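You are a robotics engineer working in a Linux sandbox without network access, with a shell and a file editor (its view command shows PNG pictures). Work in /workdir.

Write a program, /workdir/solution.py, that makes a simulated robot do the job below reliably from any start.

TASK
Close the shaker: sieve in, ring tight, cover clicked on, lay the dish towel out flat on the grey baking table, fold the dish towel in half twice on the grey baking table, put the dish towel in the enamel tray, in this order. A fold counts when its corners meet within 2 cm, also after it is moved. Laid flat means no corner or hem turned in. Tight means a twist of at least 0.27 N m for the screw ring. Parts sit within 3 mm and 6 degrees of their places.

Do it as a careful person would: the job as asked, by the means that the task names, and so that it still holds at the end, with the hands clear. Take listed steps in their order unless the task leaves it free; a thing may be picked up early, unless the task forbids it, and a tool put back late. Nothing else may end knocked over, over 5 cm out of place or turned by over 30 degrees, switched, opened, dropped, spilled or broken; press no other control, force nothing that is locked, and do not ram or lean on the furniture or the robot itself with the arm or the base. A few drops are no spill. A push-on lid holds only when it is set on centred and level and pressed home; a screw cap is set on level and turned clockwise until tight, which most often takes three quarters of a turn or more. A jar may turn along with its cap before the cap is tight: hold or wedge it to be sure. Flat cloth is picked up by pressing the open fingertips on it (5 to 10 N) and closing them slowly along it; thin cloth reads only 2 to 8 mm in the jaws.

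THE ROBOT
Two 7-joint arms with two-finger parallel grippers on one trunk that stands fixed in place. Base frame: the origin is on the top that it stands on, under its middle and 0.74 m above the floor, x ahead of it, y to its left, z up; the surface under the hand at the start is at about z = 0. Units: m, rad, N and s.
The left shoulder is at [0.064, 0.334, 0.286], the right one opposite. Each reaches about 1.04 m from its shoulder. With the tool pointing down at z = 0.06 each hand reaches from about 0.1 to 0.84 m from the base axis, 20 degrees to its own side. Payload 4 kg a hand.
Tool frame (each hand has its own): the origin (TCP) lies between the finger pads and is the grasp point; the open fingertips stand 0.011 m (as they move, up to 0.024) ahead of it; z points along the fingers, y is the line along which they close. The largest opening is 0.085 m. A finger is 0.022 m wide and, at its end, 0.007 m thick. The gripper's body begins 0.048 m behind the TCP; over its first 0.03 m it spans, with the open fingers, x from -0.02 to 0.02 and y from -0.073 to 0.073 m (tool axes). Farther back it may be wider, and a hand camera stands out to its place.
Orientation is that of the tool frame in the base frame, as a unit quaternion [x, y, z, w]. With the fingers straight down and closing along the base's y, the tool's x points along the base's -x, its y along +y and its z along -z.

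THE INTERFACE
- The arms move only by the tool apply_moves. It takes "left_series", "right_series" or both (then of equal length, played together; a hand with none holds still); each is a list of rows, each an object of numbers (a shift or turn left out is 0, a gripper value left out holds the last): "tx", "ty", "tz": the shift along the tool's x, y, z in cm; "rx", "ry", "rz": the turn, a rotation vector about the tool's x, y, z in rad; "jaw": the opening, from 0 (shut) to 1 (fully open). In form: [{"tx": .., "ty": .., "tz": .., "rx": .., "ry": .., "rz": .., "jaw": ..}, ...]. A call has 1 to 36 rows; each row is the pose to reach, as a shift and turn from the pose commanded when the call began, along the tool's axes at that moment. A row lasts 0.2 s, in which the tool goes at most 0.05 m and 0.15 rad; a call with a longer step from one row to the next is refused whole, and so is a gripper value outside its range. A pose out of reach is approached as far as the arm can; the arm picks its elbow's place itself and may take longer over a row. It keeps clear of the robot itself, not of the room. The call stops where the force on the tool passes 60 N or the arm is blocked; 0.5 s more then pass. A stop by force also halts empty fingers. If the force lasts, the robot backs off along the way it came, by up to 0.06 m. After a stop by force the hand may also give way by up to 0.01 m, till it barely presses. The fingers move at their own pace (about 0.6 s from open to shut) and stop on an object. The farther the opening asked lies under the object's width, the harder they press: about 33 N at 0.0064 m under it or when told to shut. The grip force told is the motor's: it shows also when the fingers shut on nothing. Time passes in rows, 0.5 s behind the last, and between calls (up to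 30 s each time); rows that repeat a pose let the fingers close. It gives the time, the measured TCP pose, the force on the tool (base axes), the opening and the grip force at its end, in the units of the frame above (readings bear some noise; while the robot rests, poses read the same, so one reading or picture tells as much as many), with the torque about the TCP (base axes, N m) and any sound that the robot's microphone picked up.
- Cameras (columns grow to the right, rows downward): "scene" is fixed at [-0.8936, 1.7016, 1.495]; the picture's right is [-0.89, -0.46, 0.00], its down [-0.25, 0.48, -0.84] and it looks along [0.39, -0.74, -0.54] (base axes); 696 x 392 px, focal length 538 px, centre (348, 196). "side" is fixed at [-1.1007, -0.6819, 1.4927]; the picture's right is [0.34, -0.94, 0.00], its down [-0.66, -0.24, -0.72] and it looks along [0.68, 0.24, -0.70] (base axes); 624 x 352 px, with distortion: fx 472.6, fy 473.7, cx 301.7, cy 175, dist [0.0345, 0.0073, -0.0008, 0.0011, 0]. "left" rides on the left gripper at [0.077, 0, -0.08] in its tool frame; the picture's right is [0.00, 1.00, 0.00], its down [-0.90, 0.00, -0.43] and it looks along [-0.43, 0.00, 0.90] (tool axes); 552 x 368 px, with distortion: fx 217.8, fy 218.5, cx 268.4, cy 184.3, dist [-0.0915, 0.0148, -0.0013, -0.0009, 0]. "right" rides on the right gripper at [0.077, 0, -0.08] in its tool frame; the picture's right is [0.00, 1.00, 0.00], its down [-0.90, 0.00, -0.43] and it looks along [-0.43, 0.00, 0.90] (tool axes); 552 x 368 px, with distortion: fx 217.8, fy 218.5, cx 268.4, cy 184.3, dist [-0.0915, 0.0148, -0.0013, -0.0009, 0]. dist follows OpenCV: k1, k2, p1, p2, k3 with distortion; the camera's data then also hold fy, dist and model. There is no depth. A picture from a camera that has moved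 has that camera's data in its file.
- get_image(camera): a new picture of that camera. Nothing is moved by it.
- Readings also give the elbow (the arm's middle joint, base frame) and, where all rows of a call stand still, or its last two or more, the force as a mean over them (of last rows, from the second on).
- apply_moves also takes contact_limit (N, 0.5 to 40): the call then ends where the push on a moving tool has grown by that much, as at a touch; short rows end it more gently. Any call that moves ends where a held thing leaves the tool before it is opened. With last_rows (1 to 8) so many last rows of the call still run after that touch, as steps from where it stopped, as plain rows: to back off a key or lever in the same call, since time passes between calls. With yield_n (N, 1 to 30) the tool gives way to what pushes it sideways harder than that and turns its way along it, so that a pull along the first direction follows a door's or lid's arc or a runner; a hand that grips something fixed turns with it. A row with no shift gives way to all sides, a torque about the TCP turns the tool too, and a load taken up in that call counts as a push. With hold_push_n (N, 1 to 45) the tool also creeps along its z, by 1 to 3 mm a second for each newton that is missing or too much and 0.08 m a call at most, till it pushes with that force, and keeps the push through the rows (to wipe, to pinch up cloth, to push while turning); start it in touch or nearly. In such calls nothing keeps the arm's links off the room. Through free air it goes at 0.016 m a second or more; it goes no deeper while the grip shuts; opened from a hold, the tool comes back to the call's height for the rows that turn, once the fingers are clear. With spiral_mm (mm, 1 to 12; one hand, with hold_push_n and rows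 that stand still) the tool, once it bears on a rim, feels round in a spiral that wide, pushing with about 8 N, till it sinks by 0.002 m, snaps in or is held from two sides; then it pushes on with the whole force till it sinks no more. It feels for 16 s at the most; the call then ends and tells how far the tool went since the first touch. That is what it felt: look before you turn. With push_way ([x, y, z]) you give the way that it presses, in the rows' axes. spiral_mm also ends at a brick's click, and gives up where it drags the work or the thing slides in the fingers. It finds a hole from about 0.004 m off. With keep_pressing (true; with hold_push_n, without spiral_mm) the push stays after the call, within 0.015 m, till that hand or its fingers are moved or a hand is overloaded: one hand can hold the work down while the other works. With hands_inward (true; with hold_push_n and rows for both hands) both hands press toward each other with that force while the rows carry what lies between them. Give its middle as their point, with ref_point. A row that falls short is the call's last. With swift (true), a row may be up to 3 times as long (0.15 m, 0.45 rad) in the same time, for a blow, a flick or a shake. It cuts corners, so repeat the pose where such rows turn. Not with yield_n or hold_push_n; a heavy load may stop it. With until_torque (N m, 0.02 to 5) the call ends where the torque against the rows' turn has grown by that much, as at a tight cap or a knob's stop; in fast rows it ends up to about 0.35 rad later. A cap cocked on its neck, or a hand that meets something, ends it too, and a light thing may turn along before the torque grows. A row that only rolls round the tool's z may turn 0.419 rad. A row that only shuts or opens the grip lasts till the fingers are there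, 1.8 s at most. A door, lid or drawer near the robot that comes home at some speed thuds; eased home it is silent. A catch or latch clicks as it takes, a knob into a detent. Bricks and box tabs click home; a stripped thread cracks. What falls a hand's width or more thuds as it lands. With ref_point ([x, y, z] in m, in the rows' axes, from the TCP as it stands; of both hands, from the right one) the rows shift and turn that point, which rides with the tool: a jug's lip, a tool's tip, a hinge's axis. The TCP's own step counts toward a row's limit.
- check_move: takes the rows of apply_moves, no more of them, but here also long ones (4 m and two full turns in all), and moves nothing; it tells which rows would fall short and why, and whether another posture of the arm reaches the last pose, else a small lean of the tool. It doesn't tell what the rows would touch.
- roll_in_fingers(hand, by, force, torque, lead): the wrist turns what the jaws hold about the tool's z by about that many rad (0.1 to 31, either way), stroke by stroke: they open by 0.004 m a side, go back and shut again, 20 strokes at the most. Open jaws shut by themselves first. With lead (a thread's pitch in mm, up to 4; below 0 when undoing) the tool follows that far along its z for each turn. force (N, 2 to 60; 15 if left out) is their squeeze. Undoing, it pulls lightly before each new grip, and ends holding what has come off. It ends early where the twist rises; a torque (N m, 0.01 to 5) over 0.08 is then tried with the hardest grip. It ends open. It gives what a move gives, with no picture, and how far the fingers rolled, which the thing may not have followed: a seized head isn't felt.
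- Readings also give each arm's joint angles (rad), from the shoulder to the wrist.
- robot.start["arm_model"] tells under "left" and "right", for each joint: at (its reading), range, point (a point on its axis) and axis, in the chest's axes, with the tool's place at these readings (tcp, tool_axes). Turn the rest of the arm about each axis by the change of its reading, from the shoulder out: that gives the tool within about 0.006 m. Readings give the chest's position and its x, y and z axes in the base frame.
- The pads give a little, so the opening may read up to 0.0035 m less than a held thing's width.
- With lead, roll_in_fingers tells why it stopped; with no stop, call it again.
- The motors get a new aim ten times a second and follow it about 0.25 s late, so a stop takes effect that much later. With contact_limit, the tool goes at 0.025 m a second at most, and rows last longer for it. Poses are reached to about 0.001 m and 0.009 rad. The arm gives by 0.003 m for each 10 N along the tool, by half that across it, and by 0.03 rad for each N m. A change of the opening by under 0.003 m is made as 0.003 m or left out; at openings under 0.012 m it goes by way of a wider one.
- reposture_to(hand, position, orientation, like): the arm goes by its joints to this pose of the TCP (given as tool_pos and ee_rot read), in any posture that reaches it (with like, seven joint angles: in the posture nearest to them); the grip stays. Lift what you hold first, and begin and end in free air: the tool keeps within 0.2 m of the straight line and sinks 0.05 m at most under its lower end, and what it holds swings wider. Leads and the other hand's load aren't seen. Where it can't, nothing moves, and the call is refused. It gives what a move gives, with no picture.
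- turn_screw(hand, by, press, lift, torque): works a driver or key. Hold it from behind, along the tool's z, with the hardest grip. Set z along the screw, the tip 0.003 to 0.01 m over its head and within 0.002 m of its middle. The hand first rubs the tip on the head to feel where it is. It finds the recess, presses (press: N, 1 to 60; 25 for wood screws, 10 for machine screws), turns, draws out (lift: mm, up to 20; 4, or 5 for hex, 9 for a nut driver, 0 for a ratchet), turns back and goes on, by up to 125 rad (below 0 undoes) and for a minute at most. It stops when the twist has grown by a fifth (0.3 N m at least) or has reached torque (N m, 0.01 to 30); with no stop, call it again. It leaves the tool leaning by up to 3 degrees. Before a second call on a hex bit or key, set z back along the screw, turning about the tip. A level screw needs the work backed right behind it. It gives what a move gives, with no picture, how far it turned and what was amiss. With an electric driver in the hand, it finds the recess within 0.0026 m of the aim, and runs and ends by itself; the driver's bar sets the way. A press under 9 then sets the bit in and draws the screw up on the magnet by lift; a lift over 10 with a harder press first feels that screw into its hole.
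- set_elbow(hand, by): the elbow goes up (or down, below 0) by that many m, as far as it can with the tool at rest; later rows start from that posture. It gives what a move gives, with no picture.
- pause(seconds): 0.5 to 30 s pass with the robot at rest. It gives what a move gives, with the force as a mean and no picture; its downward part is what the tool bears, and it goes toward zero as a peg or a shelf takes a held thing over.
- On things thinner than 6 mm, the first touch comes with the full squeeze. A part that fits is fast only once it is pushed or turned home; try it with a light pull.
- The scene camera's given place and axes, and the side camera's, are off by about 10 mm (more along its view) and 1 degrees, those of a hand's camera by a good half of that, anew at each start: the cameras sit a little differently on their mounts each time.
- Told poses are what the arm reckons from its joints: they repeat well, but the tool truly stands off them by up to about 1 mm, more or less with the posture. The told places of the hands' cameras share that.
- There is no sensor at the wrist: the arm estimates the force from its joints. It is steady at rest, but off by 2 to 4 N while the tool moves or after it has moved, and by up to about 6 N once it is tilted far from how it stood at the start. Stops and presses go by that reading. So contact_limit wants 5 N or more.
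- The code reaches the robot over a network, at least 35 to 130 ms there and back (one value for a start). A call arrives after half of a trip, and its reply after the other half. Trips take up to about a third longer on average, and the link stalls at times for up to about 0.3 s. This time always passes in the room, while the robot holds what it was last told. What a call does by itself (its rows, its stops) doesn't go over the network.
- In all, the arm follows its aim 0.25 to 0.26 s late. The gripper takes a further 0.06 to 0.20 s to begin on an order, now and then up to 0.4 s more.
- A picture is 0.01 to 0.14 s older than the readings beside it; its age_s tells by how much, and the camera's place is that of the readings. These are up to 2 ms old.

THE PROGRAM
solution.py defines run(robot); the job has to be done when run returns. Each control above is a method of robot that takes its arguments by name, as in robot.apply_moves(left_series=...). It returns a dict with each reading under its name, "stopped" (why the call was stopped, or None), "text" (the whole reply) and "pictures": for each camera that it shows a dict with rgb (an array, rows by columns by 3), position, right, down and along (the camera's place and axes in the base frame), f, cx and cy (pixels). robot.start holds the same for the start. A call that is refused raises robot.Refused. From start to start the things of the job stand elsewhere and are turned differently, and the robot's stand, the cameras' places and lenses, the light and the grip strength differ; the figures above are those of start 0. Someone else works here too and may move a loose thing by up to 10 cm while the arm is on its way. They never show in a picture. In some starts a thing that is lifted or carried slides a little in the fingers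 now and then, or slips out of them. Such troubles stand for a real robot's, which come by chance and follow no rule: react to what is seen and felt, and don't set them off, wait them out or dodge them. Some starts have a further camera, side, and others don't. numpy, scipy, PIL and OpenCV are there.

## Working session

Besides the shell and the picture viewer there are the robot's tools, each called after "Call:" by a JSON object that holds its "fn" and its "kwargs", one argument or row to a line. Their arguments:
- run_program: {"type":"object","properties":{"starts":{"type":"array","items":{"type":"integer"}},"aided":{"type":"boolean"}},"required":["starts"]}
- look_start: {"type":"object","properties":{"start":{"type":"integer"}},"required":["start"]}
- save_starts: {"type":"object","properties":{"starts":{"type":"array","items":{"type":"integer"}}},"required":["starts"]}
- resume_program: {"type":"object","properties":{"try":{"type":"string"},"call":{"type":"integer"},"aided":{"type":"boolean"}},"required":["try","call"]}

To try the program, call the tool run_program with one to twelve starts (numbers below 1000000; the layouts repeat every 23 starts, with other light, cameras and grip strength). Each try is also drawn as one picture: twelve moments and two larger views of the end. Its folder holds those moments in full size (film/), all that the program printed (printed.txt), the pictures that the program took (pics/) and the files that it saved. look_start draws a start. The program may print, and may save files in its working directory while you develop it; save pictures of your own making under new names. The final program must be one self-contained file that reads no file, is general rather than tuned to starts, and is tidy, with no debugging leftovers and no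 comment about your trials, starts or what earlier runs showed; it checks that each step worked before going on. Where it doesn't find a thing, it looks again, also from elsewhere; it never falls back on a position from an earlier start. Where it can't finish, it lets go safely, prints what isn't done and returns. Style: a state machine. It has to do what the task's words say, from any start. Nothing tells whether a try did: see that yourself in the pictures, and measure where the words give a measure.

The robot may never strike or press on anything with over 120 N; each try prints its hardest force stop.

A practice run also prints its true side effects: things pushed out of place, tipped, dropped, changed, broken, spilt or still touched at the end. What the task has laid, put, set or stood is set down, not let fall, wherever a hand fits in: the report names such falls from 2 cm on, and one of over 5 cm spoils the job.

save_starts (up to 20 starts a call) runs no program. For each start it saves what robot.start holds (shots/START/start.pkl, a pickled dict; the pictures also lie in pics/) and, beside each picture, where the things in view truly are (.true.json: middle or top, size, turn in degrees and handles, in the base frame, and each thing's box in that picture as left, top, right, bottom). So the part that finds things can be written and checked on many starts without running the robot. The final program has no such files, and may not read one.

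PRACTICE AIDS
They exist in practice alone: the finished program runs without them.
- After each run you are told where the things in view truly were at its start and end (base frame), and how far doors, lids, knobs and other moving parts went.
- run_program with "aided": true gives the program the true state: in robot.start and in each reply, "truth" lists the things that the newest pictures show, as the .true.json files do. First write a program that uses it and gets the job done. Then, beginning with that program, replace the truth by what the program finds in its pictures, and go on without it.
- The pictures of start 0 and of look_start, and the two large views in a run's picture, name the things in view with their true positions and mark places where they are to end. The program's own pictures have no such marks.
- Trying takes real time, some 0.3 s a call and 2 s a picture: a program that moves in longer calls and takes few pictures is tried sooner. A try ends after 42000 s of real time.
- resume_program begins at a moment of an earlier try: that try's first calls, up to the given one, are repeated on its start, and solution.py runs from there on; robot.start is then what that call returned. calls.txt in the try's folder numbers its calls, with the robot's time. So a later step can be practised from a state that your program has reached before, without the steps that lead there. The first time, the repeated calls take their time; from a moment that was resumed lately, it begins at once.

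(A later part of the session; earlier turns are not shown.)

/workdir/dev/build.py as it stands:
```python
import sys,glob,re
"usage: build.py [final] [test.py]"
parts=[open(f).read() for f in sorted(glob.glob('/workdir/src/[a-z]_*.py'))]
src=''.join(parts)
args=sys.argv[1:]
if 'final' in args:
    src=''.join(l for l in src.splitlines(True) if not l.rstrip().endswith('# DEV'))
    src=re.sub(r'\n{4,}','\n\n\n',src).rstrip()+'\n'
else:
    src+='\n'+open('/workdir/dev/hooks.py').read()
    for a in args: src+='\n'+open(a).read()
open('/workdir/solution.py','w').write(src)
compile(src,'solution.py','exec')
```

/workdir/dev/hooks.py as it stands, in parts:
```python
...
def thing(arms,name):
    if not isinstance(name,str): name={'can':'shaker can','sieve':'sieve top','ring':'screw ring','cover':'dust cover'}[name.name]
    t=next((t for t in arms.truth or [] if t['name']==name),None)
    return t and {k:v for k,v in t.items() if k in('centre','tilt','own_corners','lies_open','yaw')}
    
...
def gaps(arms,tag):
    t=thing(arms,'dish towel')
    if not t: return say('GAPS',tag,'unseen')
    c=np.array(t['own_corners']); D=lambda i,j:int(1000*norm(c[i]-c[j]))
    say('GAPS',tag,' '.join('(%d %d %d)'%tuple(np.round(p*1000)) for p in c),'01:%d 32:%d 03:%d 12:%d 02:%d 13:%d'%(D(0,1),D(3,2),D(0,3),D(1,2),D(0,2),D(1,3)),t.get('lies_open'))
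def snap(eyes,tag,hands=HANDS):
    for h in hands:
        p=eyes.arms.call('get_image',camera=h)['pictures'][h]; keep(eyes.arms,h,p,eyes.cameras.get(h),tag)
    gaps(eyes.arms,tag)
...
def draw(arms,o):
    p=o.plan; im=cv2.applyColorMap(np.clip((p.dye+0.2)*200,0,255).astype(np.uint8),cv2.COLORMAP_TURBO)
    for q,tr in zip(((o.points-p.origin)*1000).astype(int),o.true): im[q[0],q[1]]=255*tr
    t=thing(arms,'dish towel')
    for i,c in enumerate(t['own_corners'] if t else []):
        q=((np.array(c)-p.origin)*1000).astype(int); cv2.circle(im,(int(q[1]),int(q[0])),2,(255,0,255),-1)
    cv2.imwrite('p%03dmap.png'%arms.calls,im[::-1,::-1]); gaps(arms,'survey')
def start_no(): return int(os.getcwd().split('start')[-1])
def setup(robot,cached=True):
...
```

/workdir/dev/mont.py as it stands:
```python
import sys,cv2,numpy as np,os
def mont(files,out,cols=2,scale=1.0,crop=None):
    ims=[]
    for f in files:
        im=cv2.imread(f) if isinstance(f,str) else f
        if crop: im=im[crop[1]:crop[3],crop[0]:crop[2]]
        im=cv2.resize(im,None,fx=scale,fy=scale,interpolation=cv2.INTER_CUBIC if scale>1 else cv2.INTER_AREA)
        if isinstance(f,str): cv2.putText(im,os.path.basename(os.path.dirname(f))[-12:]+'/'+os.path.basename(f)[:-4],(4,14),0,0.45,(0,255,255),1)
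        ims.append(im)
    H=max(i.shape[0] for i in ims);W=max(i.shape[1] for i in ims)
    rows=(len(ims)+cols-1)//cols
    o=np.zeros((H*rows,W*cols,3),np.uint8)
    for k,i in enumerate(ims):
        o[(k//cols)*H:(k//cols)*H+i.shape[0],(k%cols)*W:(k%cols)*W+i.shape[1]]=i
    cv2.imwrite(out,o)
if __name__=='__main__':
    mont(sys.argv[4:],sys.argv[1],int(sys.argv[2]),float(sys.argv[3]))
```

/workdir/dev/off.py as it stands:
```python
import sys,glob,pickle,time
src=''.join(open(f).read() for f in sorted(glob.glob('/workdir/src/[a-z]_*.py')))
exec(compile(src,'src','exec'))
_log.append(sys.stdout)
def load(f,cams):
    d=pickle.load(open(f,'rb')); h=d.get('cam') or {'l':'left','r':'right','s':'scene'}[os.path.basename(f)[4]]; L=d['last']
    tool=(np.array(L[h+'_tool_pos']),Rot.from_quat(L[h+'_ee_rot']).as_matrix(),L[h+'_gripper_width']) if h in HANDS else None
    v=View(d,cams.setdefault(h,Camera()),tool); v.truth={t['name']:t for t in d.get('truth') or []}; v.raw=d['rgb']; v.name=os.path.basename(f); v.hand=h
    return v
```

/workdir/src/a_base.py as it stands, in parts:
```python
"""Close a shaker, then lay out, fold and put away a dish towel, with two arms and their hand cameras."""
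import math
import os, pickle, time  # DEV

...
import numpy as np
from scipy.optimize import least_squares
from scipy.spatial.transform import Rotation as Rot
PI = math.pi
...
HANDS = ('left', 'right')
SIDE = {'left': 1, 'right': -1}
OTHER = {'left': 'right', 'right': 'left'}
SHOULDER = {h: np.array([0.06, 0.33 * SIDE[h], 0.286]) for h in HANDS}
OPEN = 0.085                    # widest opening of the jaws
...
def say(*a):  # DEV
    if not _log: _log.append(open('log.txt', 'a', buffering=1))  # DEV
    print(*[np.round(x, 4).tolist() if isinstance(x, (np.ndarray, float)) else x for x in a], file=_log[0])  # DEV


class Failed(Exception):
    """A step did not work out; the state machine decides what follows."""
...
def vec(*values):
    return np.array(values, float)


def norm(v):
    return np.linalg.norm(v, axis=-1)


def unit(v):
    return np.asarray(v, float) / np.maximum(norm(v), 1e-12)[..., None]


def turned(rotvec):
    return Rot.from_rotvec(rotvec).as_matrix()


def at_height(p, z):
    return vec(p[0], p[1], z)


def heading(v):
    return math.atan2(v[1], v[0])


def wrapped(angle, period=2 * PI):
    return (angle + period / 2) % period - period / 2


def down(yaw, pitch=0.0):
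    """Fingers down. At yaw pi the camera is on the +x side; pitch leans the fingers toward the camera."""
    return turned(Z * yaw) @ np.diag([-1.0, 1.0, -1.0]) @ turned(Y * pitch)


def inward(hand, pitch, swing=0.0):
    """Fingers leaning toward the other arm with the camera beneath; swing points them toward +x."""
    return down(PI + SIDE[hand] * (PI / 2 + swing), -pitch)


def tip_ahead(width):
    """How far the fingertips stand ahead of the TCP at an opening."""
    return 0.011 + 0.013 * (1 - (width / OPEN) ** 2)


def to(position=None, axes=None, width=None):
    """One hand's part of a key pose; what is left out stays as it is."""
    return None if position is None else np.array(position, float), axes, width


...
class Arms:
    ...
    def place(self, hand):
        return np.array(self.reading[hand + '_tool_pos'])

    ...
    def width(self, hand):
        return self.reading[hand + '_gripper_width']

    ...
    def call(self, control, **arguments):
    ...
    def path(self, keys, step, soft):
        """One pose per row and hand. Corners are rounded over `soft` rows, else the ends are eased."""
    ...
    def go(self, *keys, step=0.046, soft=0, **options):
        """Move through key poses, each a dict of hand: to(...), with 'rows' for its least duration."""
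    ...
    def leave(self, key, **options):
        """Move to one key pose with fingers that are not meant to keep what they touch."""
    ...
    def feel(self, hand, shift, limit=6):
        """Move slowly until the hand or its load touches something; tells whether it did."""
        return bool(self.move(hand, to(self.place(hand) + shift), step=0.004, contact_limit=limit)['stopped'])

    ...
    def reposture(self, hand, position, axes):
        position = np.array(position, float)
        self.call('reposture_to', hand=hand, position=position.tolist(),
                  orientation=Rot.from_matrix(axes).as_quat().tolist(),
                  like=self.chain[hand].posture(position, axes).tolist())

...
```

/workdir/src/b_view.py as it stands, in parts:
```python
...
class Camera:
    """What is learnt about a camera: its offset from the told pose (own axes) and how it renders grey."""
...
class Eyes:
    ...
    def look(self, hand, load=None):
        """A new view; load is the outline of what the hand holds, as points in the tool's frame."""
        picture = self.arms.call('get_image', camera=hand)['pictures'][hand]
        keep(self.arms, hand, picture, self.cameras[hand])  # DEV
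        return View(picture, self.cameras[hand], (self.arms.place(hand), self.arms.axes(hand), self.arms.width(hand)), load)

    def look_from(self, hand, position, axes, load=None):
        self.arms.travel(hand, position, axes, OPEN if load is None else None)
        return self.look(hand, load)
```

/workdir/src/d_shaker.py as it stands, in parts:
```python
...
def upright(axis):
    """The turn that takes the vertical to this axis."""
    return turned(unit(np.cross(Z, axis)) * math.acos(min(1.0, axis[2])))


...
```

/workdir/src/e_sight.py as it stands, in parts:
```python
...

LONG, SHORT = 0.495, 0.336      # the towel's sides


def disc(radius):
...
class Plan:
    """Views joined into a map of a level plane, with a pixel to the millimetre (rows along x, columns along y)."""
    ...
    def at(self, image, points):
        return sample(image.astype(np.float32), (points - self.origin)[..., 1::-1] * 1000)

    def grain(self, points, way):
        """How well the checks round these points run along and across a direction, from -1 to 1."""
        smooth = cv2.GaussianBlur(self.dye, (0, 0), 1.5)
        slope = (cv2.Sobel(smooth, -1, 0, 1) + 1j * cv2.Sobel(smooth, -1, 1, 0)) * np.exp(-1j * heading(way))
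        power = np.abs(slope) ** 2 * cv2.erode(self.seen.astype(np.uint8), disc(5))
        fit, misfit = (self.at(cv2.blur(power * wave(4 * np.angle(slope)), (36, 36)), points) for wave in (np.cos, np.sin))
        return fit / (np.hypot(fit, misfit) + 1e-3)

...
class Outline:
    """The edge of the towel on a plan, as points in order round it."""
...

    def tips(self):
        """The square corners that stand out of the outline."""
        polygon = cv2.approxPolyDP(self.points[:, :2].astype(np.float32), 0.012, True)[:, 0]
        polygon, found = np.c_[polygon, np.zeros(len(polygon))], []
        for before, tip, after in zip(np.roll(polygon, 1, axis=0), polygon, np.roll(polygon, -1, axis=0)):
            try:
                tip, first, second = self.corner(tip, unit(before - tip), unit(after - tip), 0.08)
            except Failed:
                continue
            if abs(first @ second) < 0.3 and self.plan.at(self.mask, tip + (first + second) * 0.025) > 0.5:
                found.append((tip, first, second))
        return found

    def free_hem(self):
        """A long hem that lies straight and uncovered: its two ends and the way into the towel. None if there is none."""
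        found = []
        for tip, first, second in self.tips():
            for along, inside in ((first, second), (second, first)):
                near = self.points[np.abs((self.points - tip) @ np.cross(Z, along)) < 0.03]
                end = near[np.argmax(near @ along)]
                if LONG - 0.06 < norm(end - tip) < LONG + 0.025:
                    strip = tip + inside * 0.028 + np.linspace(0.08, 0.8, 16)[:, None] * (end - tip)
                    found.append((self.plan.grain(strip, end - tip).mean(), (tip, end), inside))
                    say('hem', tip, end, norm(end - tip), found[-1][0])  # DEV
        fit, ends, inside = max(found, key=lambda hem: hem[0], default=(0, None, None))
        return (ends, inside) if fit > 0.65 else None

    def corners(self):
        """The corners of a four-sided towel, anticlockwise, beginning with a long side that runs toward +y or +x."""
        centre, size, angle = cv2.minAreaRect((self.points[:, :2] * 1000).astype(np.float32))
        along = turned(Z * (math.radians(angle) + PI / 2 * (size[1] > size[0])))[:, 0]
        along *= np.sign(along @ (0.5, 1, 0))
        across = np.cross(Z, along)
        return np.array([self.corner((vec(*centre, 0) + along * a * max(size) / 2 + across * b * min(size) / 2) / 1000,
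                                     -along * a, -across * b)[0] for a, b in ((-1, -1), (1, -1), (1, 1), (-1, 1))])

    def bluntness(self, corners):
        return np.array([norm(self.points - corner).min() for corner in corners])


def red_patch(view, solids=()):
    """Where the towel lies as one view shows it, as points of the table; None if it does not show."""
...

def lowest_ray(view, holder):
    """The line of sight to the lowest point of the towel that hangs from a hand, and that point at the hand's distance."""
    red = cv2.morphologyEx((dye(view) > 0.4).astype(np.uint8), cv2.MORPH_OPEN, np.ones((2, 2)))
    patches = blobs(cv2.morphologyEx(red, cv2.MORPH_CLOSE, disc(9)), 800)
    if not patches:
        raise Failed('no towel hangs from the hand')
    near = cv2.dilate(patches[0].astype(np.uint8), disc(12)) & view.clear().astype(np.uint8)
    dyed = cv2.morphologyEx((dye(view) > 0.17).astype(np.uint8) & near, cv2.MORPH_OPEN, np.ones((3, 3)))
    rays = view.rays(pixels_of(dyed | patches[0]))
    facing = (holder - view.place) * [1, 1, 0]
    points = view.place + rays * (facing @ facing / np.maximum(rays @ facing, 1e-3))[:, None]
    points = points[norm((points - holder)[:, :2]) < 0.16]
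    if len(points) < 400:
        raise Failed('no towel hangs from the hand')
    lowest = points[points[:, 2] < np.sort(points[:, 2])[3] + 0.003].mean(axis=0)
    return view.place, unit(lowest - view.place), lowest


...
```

View /workdir/v/m.png

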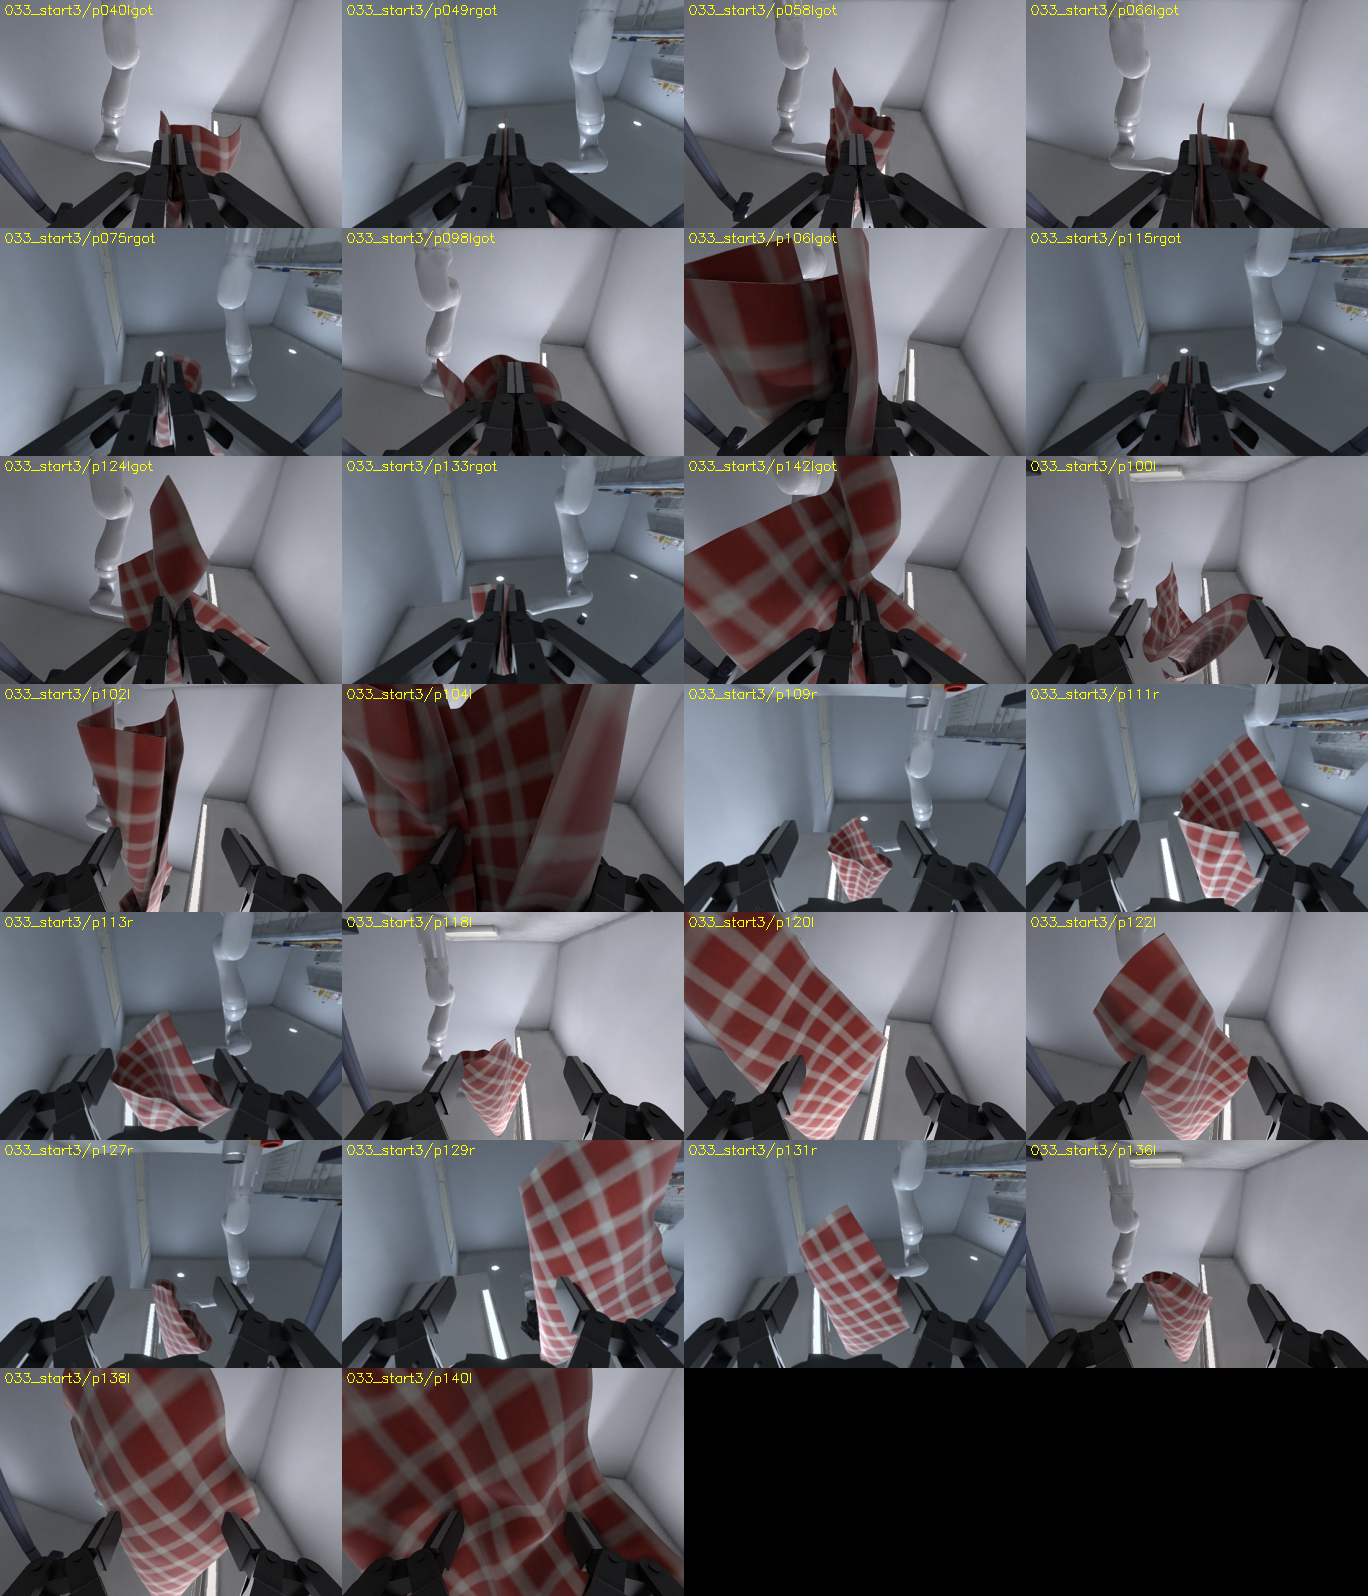

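```bash
cd /workdir && ls runs/033_start6/ | grep -E "map|diag|shut|up|taut|laid" | grep png | tr '\n' ' '; grep -E "^[0-9]+ apply" runs/033_start6/log.txt | tail -12 | cut -c1-200; python3 dev/mont.py v/m.png 3 0.7 runs/033_start*/p*map.png runs/033_start6/p*{shut,up,taut,laid}.png
```

```text
p068ldiag.png p075map.png p100ldiag.png p107map.png p110lshut.png p111rshut.png p113lup.png p114rup.png p116ltaut.png p118llaid.png p119rlaid.png p125map.png 103 apply t=200.8(4) l [0.3302, 0.2516, 0.0323] F[-1.0, -2.8, -0.4] w0.0241 r [0.3296, -0.2479, 0.0328] F[1.0, 0.3, -0.8] w0.0244
104 apply t=201.8(6) l [0.3397, 0.2508, 0.0803] F[0.0, -0.7, 0.4] w0.0241 r [0.3396, -0.2481, 0.0801] F[1.3, 1.7, -1.5] w0.0244
105 apply t=204.2(4) l [0.4911, 0.1802, 0.2799] F[1.3, -2.0, 0.6] w0.0851 r [0.4903, -0.1794, 0.2794] F[1.5, -0.4, -0.5] w0.0847
108 apply t=207.1(5) l [0.5668, 0.1365, 0.025] F[-0.3, -2.3, -0.2] w0.0396 r [0.388, -0.2343, 0.0251] F[1.0, 1.8, 0.4] w0.0403
109 apply t=214.5(69) l [0.5673, 0.1356, 0.0252] F[-0.2, -1.1, 7.9] w0.0030 r [0.39, -0.2341, 0.0263] F[1.0, -0.8, 6.9] w0.0030
112 apply t=218.0(25) l [0.5858, 0.2063, 0.3959] F[0.0, -3.4, 0.3] w0.0030 r [0.5873, -0.2052, 0.3953] F[2.3, 0.2, -0.7] w0.0022
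115 apply t=225.9(53) l [0.5864, 0.2313, 0.3947] F[-1.0, -7.7, 2.0] w0.0030 r [0.5864, -0.2301, 0.3955] F[2.9, 2.9, -0.2] w0.0022
117 apply t=229.9(28) l [0.3172, 0.2292, 0.0309] F[2.1, -4.0, -0.5] w0.0030 r [0.3209, -0.2279, 0.0314] F[1.0, 3.0, 2.0] w0.0022
120 apply t=232.9(17) l [0.318, 0.2297, 0.031] F[1.9, -1.7, -0.4] w0.0237 r [0.3213, -0.227, 0.0327] F[1.7, 2.2, 0.8] w0.0244
121 apply t=234.5(8) l [0.2829, 0.2302, 0.0304] F[0.0, -1.7, 1.0] w0.0237 r [0.2844, -0.2289, 0.0304] F[1.3, 3.2, 0.5] w0.0244
122 apply t=235.5(5) l [0.2926, 0.2298, 0.0804] F[1.4, -2.3, -0.3] w0.0237 r [0.2942, -0.2287, 0.0796] F[0.8, 1.3, -0.8] w0.0244
123 apply t=237.9(5) l [0.4907, 0.1803, 0.2802] F[-0.5, -2.8, 0.4] w0.0851 r [0.4924, -0.1796, 0.2791] F[0.5, 1.5, 0.6] w0.0851
```

View /workdir/v/m.png

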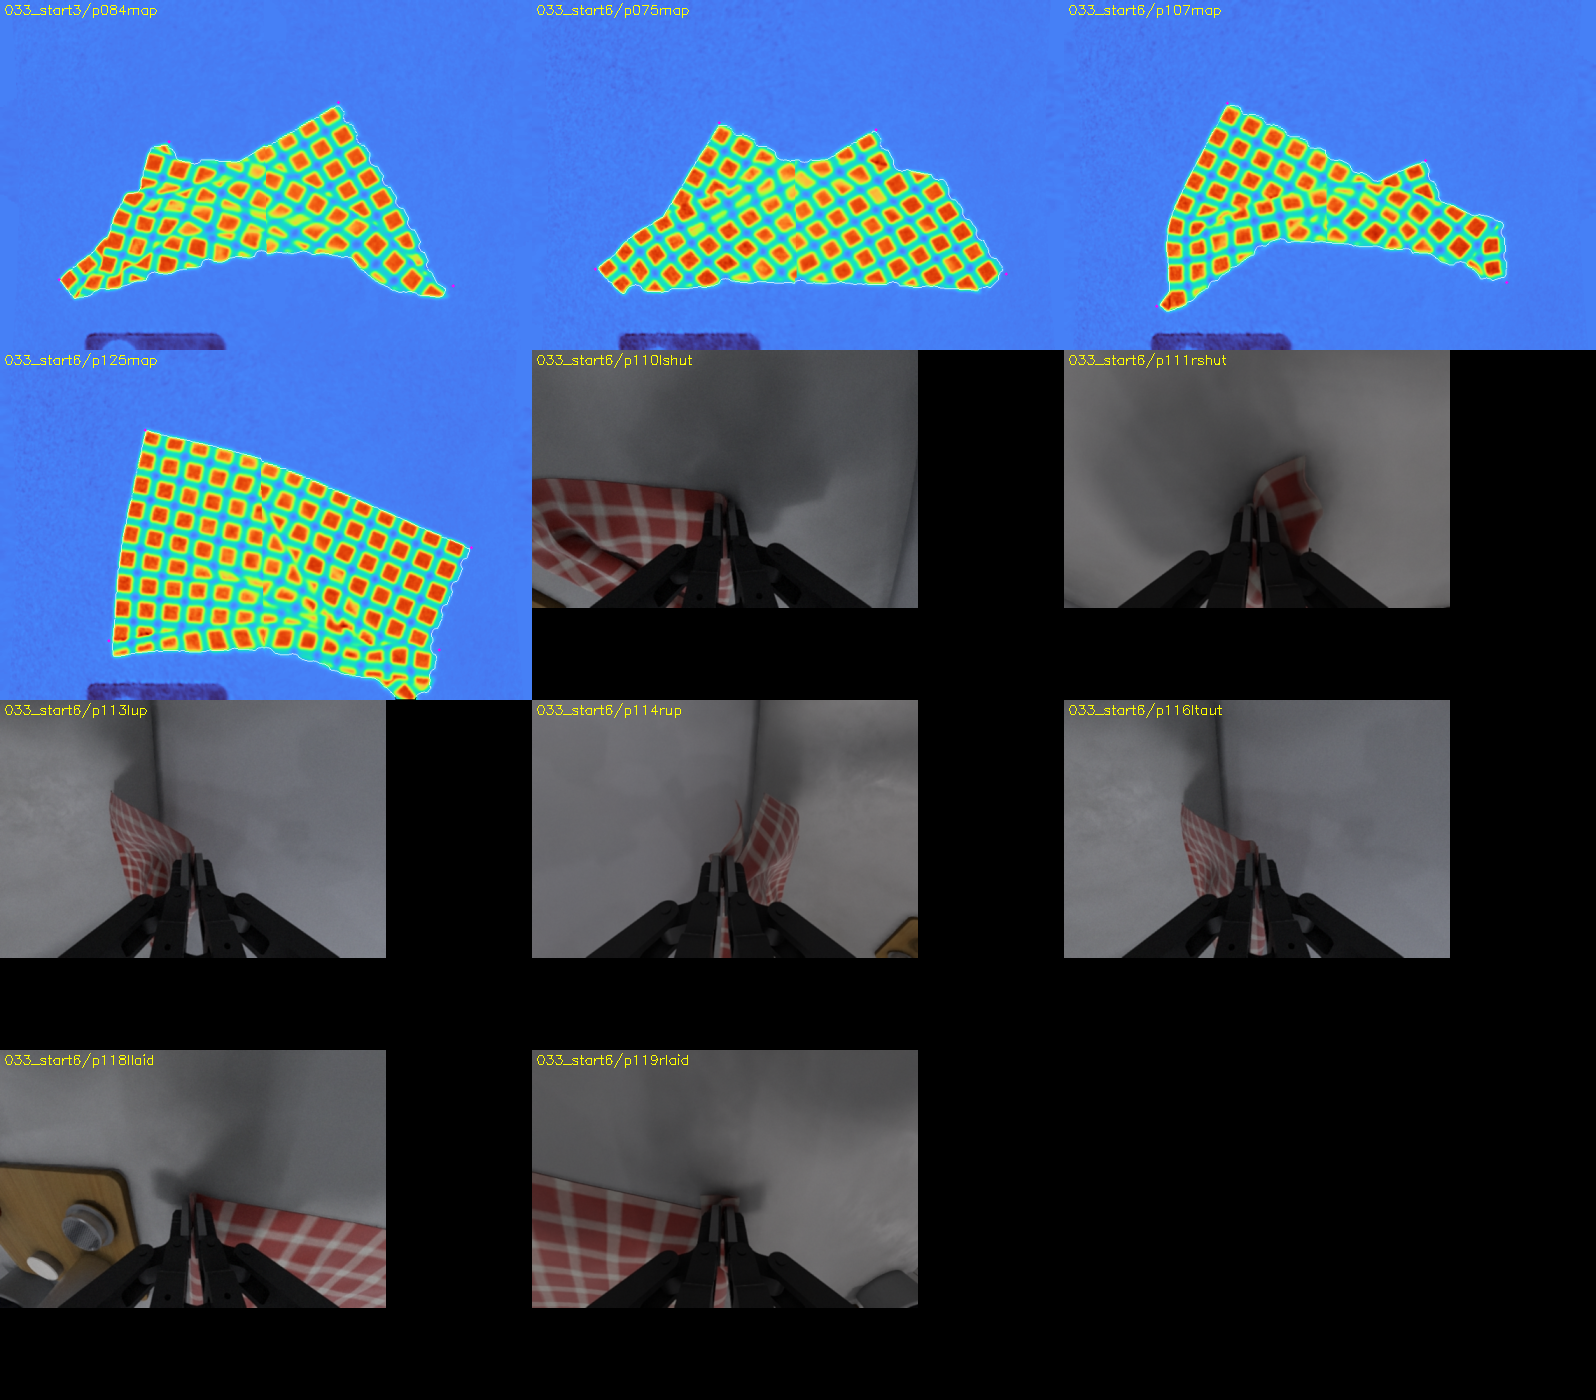

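```bash
cd /workdir && cp src/e_sight.py dev/e_sight_air.py && cp src/f_towel.py dev/f_towel_air.py && python3 - <<'E'
s=open('src/e_sight.py').read()
a=s.index('    def tips(self):'); b=s.index('    def corners(self):')
s=s[:a]+'''    def tips(self):
        """Where the outline comes to a point: the place, the way it points and its angle."""
        ring, found = gaussian_filter1d(self.points, 3, axis=0, mode='wrap'), []
        back, ahead = (unit(np.roll(ring, shift, axis=0) - ring) for shift in (26, -26))
        angles, out = np.arccos(np.clip((back * ahead).sum(axis=1), -1, 1)), -unit(back + ahead)
        convex = self.plan.at(self.mask, ring - out * 0.01) > self.plan.at(self.mask, ring + out * 0.01)
        angles[~convex | ~minimum_filter1d(self.true, 21, mode='wrap')] = PI
        for i in np.flatnonzero((angles == minimum_filter1d(angles, 51, mode='wrap')) & (angles < 2.5)):
            found.append(Tip(self.points[i], out[i], angles[i]))
        return found

    def long_hem(self):
        """The two tips that are likeliest to be the ends of an uncovered long hem; None if there are none."""
        found = []
        for first, second in itertools.combinations(self.tips(), 2):
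            way, length = second.place - first.place, norm(second.place - first.place)
            if LONG - 0.075 < length < LONG + 0.025:
                line, inside = first.place + np.linspace(0.08, 0.92, 16)[:, None] * way, unit(np.cross(Z, way))
                inside *= np.sign(inside @ (self.centre - first.place))
                straight = self.plan.grain(line + inside * 0.028, way).mean()
                bare = 1 - self.plan.at(self.mask, line - inside * 0.02).mean()
                blunt = sum(max(0, tip.angle - 1.75) for tip in (first, second))
                found.append((straight + 0.5 * bare - blunt - 6 * abs(length - LONG), first, second))
                say('hem', first.place, second.place, 'len %.3f straight %.2f bare %.2f blunt %.2f -> %.2f' % (length, straight, bare, blunt, found[-1][0]))  # DEV
        return max(found, key=lambda hem: hem[0])[1:] if found else None

'''+s[b:]
s=s[:s.index('\n\ndef lowest_ray')]
s=s.replace("LONG, SHORT = 0.495, 0.336      # the towel's sides\n","LONG, SHORT = 0.495, 0.336      # the towel's sides\nTip = collections.namedtuple('Tip', 'place out angle')\n")
open('src/e_sight.py','w').write(s)
s=open('src/a_base.py').read()
s=s.replace("import math\n","import collections\nimport itertools\nimport math\n").replace("from scipy.optimize","from scipy.ndimage import gaussian_filter1d, minimum_filter1d\nfrom scipy.optimize")
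open('src/a_base.py','w').write(s)
s=open('dev/hooks.py').read()
s=s.replace("    cv2.imwrite('p%03dmap.png'","""    for tip in o.tips():
        q=((tip.place-p.origin)*1000).astype(int); r=(q+tip.out*30).astype(int); cv2.line(im,(int(q[1]),int(q[0])),(int(r[1]),int(r[0])),(255,255,255) if tip.angle<1.9 else (0,0,0),2)
    cv2.imwrite('p%03dmap.png'""")
open('dev/hooks.py','w').write(s)
E
cat > dev/t_tips.py <<'E'
exec(open('/workdir/dev/off.py').read()); exec(open('/workdir/dev/hooks.py').read())
sys.path.insert(0,'/workdir/dev'); from mont import mont
np.set_printoptions(precision=3,suppress=True)
def views(run,ns):
    cams={}; out=[]
    for n in ns:
        f=glob.glob('/workdir/runs/%s/p%03d[lr]*.pkl'%(run,n))[0]; d=pickle.load(open(f,'rb'))
        if 'mount' in d: c=cams.setdefault(d['cam'],Camera()); c.mount,c.grey=d['mount'],d['grey']
        out.append(load(f,cams))
    return out
class A: pass
def show(run,ns,centre=(0.48,0),reach=(0.25,0.38)):
    vs=views(run,ns); t=time.time(); o=Outline(Plan(vs,centre,reach)); print(run,ns,[(t.place[:2].round(3).tolist(),round(t.angle,2)) for t in o.tips()]); h=o.long_hem(); print('time',time.time()-t)
    a=A(); a.truth=list(vs[-1].truth.values()); a.calls=0; os.chdir('/tmp'); draw(a,o); return cv2.imread('/tmp/p000map.png'),o
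if __name__=='__main__':
    ims=[show('033_start3',(83,84))[0],show('033_start6',(74,75))[0],show('033_start6',(106,107))[0],show('033_start6',(124,125))[0]]
    for run in ('033_start3','033_start6'):
        n=int(open('/workdir/runs/%s/log.txt'%run).read().split('\nlift')[0].split('\n')[-1].split()[0])
        ims.append(show(run,(n,),(0.2,-0.2),(0.25,0.25))[0])
    mont(ims,'/workdir/v/m.png',3,0.7)
E
python3 dev/t_tips.py
```

```text
033_start3 (83, 84) [([0.309, -0.254], np.float64(1.17)), ([0.578, -0.102], np.float64(1.65)), ([0.522, 0.146], np.float64(1.82)), ([0.33, 0.293], np.float64(1.73))]
hem [0.309, -0.254, 0.0] [0.522, 0.146, 0.0] len 0.453 straight 0.63 bare 0.12 blunt 0.07 -> 0.36
hem [0.578, -0.102, 0.0] [0.33, 0.293, 0.0] len 0.466 straight -0.44 bare 0.56 blunt 0.00 -> -0.33
time 0.20268464088439941
GAPS survey (321 -267 21) (527 138 3) (330 296 2) (583 -104 2) 01:454 32:473 03:309 12:252 02:563 13:248 0.46
033_start6 (74, 75) [([0.343, -0.291], np.float64(1.85)), ([0.473, -0.208], np.float64(2.38)), ([0.542, -0.109], np.float64(1.56)), ([0.551, 0.11], np.float64(1.69)), ([0.346, 0.284], np.float64(1.62)), ([0.312, 0.252], np.float64(1.94))]
hem [0.343, -0.291, 0.0] [0.551, 0.11, 0.0] len 0.452 straight -0.31 bare 0.31 blunt 0.10 -> -0.51
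hem [0.473, -0.208, 0.0] [0.346, 0.284, 0.0] len 0.508 straight -0.06 bare 0.00 blunt 0.63 -> -0.77
hem [0.473, -0.208, 0.0] [0.312, 0.252, 0.0] len 0.487 straight 0.45 bare 0.07 blunt 0.82 -> -0.38
hem [0.542, -0.109, 0.0] [0.346, 0.284, 0.0] len 0.439 straight 0.69 bare 0.37 blunt 0.00 -> 0.54
hem [0.542, -0.109, 0.0] [0.312, 0.252, 0.0] len 0.428 straight 0.78 bare 0.25 blunt 0.19 -> 0.32
time 0.21683287620544434
GAPS survey (338 -298 1) (554 112 1) (346 290 1) (544 -112 3) 01:463 32:448 03:277 12:273 02:588 13:224 0.53
033_start6 (106, 107) [([0.336, -0.251], np.float64(1.69)), ([0.411, -0.247], np.float64(2.13)), ([0.498, -0.135], np.float64(1.6)), ([0.578, 0.143], np.float64(1.69)), ([0.288, 0.236], np.float64(1.18))]
hem [0.336, -0.251, 0.0] [0.578, 0.143, 0.0] len 0.462 straight 0.62 bare 0.49 blunt 0.00 -> 0.67
hem [0.336, -0.251, 0.0] [0.288, 0.236, 0.0] len 0.489 straight 0.01 bare 1.00 blunt 0.00 -> 0.48
hem [0.411, -0.247, 0.0] [0.578, 0.143, 0.0] len 0.424 straight 0.76 bare 0.88 blunt 0.38 -> 0.40
hem [0.411, -0.247, 0.0] [0.288, 0.236, 0.0] len 0.498 straight -0.10 bare 0.81 blunt 0.38 -> -0.10
hem [0.498, -0.135, 0.0] [0.288, 0.236, 0.0] len 0.426 straight 0.00 bare 0.56 blunt 0.00 -> -0.13
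time 0.2210233211517334
GAPS survey (326 -253 1) (582 146 1) (292 247 1) (500 -137 3) 01:474 32:436 03:209 12:307 02:501 13:294 0.41
033_start6 (124, 125) [([0.241, -0.232], np.float64(2.19)), ([0.447, -0.29], np.float64(1.61)), ([0.614, 0.17], np.float64(1.65)), ([0.292, 0.217], np.float64(1.54))]
hem [0.241, -0.232, 0.0] [0.292, 0.217, 0.0] len 0.452 straight 0.66 bare 1.00 blunt 0.44 -> 0.46
hem [0.447, -0.29, 0.0] [0.614, 0.17, 0.0] len 0.489 straight 0.91 bare 1.00 blunt 0.00 -> 1.38
time 0.14297127723693848
GAPS survey (301 -248 3) (314 224 20) (615 173 1) (447 -294 2) 01:472 32:496 03:153 12:305 02:525 13:535 0.74
033_start3 (29,) [([0.032, -0.203], np.float64(2.28)), ([0.102, -0.269], np.float64(2.28)), ([0.236, -0.288], np.float64(1.74)), ([0.272, -0.207], np.float64(1.93))]
time 0.033400535583496094
GAPS survey (227 -292 1) (125 -169 1) (30 -140 3) (232 -243 26) 01:159 32:227 03:55 12:99 02:248 13:132 0.15
033_start6 (29,) [([-0.003, -0.192], np.float64(2.06)), ([0.055, -0.294], np.float64(1.71)), ([0.23, -0.302], np.float64(1.96)), ([0.265, -0.283], np.float64(2.03)), ([0.263, -0.211], np.float64(1.91)), ([-0.021, -0.148], np.float64(1.4))]
time 0.033318281173706055
GAPS survey (221 -309 1) (120 -196 1) (20 -173 2) (231 -275 44) 01:151 32:238 03:55 12:102 02:242 13:142 0.15
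```

View /workdir/v/m.png

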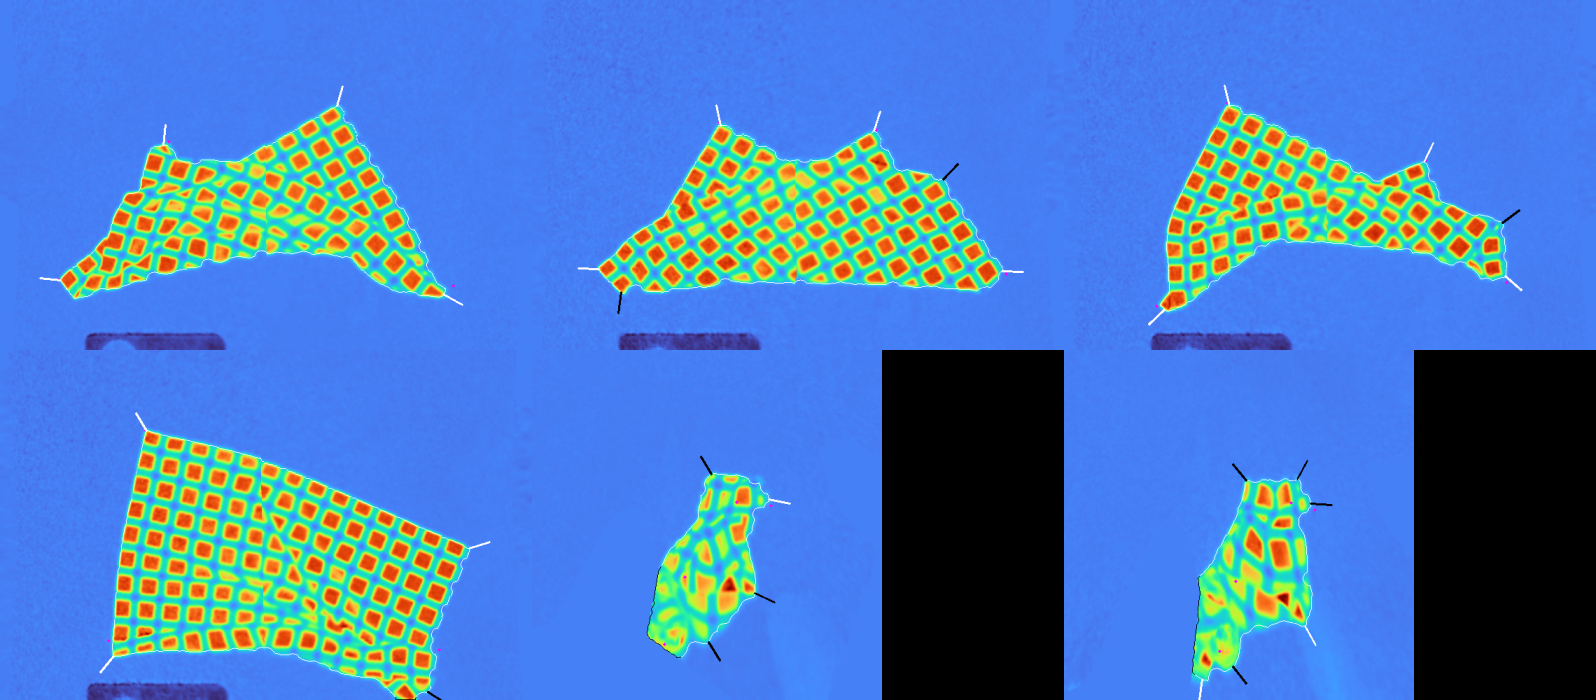

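```bash
cd /workdir && cat > src/f_towel.py <<'E'


# ---------------------------------------------------------------- handling the towel

def touching(point, axes, width, clearance):
    """Where the TCP stands when the lowest corners of the pads are just over a point of the table."""
    return at_height(point, clearance) - axes[:, 2] * tip_ahead(width) + axes[:, 0] * np.clip(0.11 * axes[2, 0], -0.011, 0.011)


def leaned(axes, angle):
    """A hand's axes with the fingers leaning further toward +x."""
    return turned(-Y * angle) @ axes


def pinch_axes(hand, point, way=None):
    """A hand's axes for a pinch at a point of the table, closing along `way` if the arm reaches there upright."""
    bearing, distance = heading(point - SHOULDER[hand]), norm((point - SHOULDER[hand])[:2])
    pitch = math.asin(np.clip((distance - np.clip(distance, 0.27, 0.7)) / 0.31, -0.6, 0.6))
    if pitch or way is None:
        return down(bearing + PI, pitch)
    easy = bearing + PI + SIDE[hand] * 1.19
    return down(easy + wrapped(heading(way) + PI / 2 - easy, PI))


class Towel:
    """Untangles, spreads and folds the towel on the free part of the table in front of both arms."""

    SURVEY = {h: to((0.49, 0.18 * SIDE[h], 0.28), inward(h, 0), OPEN) for h in HANDS}
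    ASIDE = {h: to((0.47, 0.45 * SIDE[h], 0.25), inward(h, 0.2), OPEN) for h in HANDS}
    NEAR = 0.315                # where the near hem is laid

    def __init__(self, arms, eyes):
        self.arms, self.eyes = arms, eyes
        self.red_things = []    # outlines of what must not be taken for the towel

    # -- seeing

    def take_posture(self):
        for hand in HANDS:
            self.arms.reposture(hand, *self.SURVEY[hand][:2])

    def outline(self, *hands):
        outline = Outline(Plan([self.eyes.look(h) for h in hands], (0.48, 0), (0.25, 0.38), self.red_things))
        draw(self.arms, outline)  # DEV
        return outline

    def survey(self):
        """Look down on the working area with both cameras."""
        self.arms.leave(self.SURVEY)
        return self.outline(*HANDS)

    def find(self):
        """Points of the towel, wherever it lies."""
        stations = [('right', (0.38, -0.2, 0.22), down(1.1 * PI)), *[(h, *self.SURVEY[h][:2]) for h in HANDS],
                    ('right', (0.42, -0.6, 0.28), down(0.8 * PI, 0.1)), ('left', (0.38, 0.3, 0.28), down(PI))]
        for hand, position, axes in stations:
            points = red_patch(self.eyes.look_from(hand, vec(*position), axes), self.red_things)
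            if points is not None:
                return points
        raise Failed('the towel was not found')

    # -- gripping

    def check_hold(self, *hands):
        for hand in hands:
            if self.arms.width(hand) < 0.0006:
                raise Failed(f'the {hand} hand does not hold the towel')

    def pinch(self, spots, width, push=7, clearance=0.003, before=()):
        """Pinch the cloth up from the table; spots gives a point and the hand's axes for each hand."""
        arms = self.arms
        goals = {h: touching(point, axes, width, clearance) for h, (point, axes) in spots.items()}
        arms.go(*before, {h: to(goals[h] + Z * 0.06, spots[h][1], width) for h in spots}, {h: to(goals[h]) for h in spots})
        rows = [{}] * 2 + [{'jaw': float(w / OPEN)} for w in np.arange(width - 0.01, 0.012, -0.01)] + [{'jaw': 0}]
        arms.call('apply_moves', **{h + '_series': rows for h in spots}, hold_push_n=push)
        self.check_hold(*spots)

    def pinch_tips(self, tips):
        spots = {h: tip.place - tip.out * 0.009 for h, tip in tips.items()}
        self.pinch({h: (spots[h], pinch_axes(h, spots[h], tip.out)) for h, tip in tips.items()}, 0.038)
        snap(self.eyes, 'shut', list(tips))  # DEV

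    # -- untangling

    def take_edge(self):
        """Grip the towel anywhere at its edge; tells with which hand."""
        arms, points = self.arms, self.find()
        hand = 'left' if np.median(points[:, 1]) > 0.05 else 'right'
        rim = points[cv2.convexHull(points[:, :2].astype(np.float32), returnPoints=False).ravel()]
        spot = rim[np.argmin(np.abs(norm((rim - SHOULDER[hand])[:, :2]) - 0.42) + np.maximum(0.3 - rim[:, 0], 0))]
        spot = spot + unit(points[norm(points - spot) < 0.06].mean(axis=0) - spot) * 0.016
        axes = pinch_axes(hand, spot)
        say('lift', hand, spot, thing(arms, 'dish towel'))  # DEV
        above = touching(spot, axes, 0.055, 0.03)
        arms.go({hand: to(above + Z * 0.1, axes, 0.055), OTHER[hand]: self.ASIDE[OTHER[hand]]}, {hand: to(above)})
        arms.feel(hand, -Z * 0.027, 8)
        arms.call('apply_moves', **{hand + '_series': [{}] + [{'jaw': j} for j in (0.45, 0.25, 0)]}, hold_push_n=7)
        self.check_hold(hand)
        return hand

    def drag(self, hand):
        """Let the towel hang from one hand and draw it out across the table; gives the tip that trails behind."""
        arms, other = self.arms, OTHER[hand]

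        def pose(y, z, pitch):
            return {hand: to((0.47, SIDE[hand] * y, z), inward(hand, pitch))}

        arms.leave({other: self.ASIDE[other]})
        arms.go({hand: to(at_height(arms.place(hand), 0.15))}, pose(0.1, 0.5, 1.1), pose(-0.2, 0.6, 1.35), {'rows': 2},
                pose(-0.1, 0.48, 1.3), pose(0.16, 0.21, 0.9), {**pose(0.37, 0.04, 0.6), other: self.SURVEY[other]}, soft=3)
        self.check_hold(hand)
        tips = self.outline(other).tips()
        if not tips:
            raise Failed("the towel's tail is not in view")
        return max(tips, key=lambda tip: norm(tip.place - arms.place(hand)))

    def untangle(self):
        """Hand over hand until two corners are held that lie far apart, then lay the towel out by them."""
        arms, hand = self.arms, self.take_edge()
        for turn in range(4):
            tail = self.drag(hand)
            length = norm((tail.place - arms.place(hand))[:2])
            say('tail', tail.place, tail.angle, 'length', length)  # DEV
            self.pinch_tips({OTHER[hand]: tail})
            if turn and length > 0.45:
                return self.lay_out()
            arms.go({hand: to(width=0.04), 'rows': 2})
            arms.leave({hand: to(arms.place(hand) + vec(0, 0.04 * SIDE[hand], 0.06))})
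            hand = OTHER[hand]
        raise Failed('the towel stays tangled')

    # -- spreading

    def spread(self, ends):
        """Lift the towel by the ends of a long hem and lay it out anew."""
        self.pinch_tips(dict(zip(HANDS, sorted(ends, key=lambda end: -end.place[1]))))
        self.lay_out()

    def lay_out(self):
        """Let the towel hang taut between the hands, lay it down toward the robot and brush the held corners flat."""
        arms, near = self.arms, self.NEAR
        half = norm((arms.place('left') - arms.place('right'))[:2]) / 2 - 0.01

        def both(x, z, lean, aside=0.0):
            axes = {h: leaned(inward(h, 0, -PI / 4), lean) for h in HANDS}
            return {h: to(vec(x, SIDE[h] * (half + aside), z) - axes[h][:, 2] * tip_ahead(0), axes[h]) for h in HANDS}

        arms.go({h: to(at_height(arms.place(h), 0.1)) for h in HANDS}, both(0.55, 0.28, 0.4), both(0.6, 0.37, 0.6), soft=3)
        self.check_hold(*HANDS)
        gaps(arms, 'stale') if 0 else None  # DEV
        arms.go(both(0.6, 0.37, 0.6, 0.295 - half), step=0.003, contact_limit=6)
        half = (arms.place('left') - arms.place('right'))[1] / 2 - 0.003
        snap(self.eyes, 'taut', ['left'])  # DEV
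        arms.go(both(near + 0.37, 0.35, 0.6), both(near + 0.275, 0.28, 0.5), both(near + 0.185, 0.19, 0.35),
                both(near + 0.02, 0.025, -0.1), both(near, 0.007, -0.15), soft=3)
        self.check_hold(*HANDS)
        snap(self.eyes, 'laid')  # DEV
        arms.go({**{h: to(width=0.028) for h in HANDS}, 'rows': 2})
        snap(self.eyes, 'open')  # DEV
        arms.leave(both(near - 0.035, 0.006, -0.15, 0.035), step=0.015)
        snap(self.eyes, 'swept')  # DEV
        arms.leave(both(near, 0.08, -0.15, 0.035))
E
cat > dev/t.py <<'E'
def run(robot):
    arms,eyes,towel=setup(robot)
    towel.take_posture()
    try:
        towel.untangle()
        for _ in range(2):
            o=towel.survey(); hem=o.long_hem()
            if not hem: return
            towel.spread(hem)
        o=towel.survey(); c=o.corners(); say('corners',c,o.bluntness(c),o.area)
    except Failed as e:
        say('FAILED',e)
E
python3 dev/build.py dev/t.py
```

```text
(no output)
```

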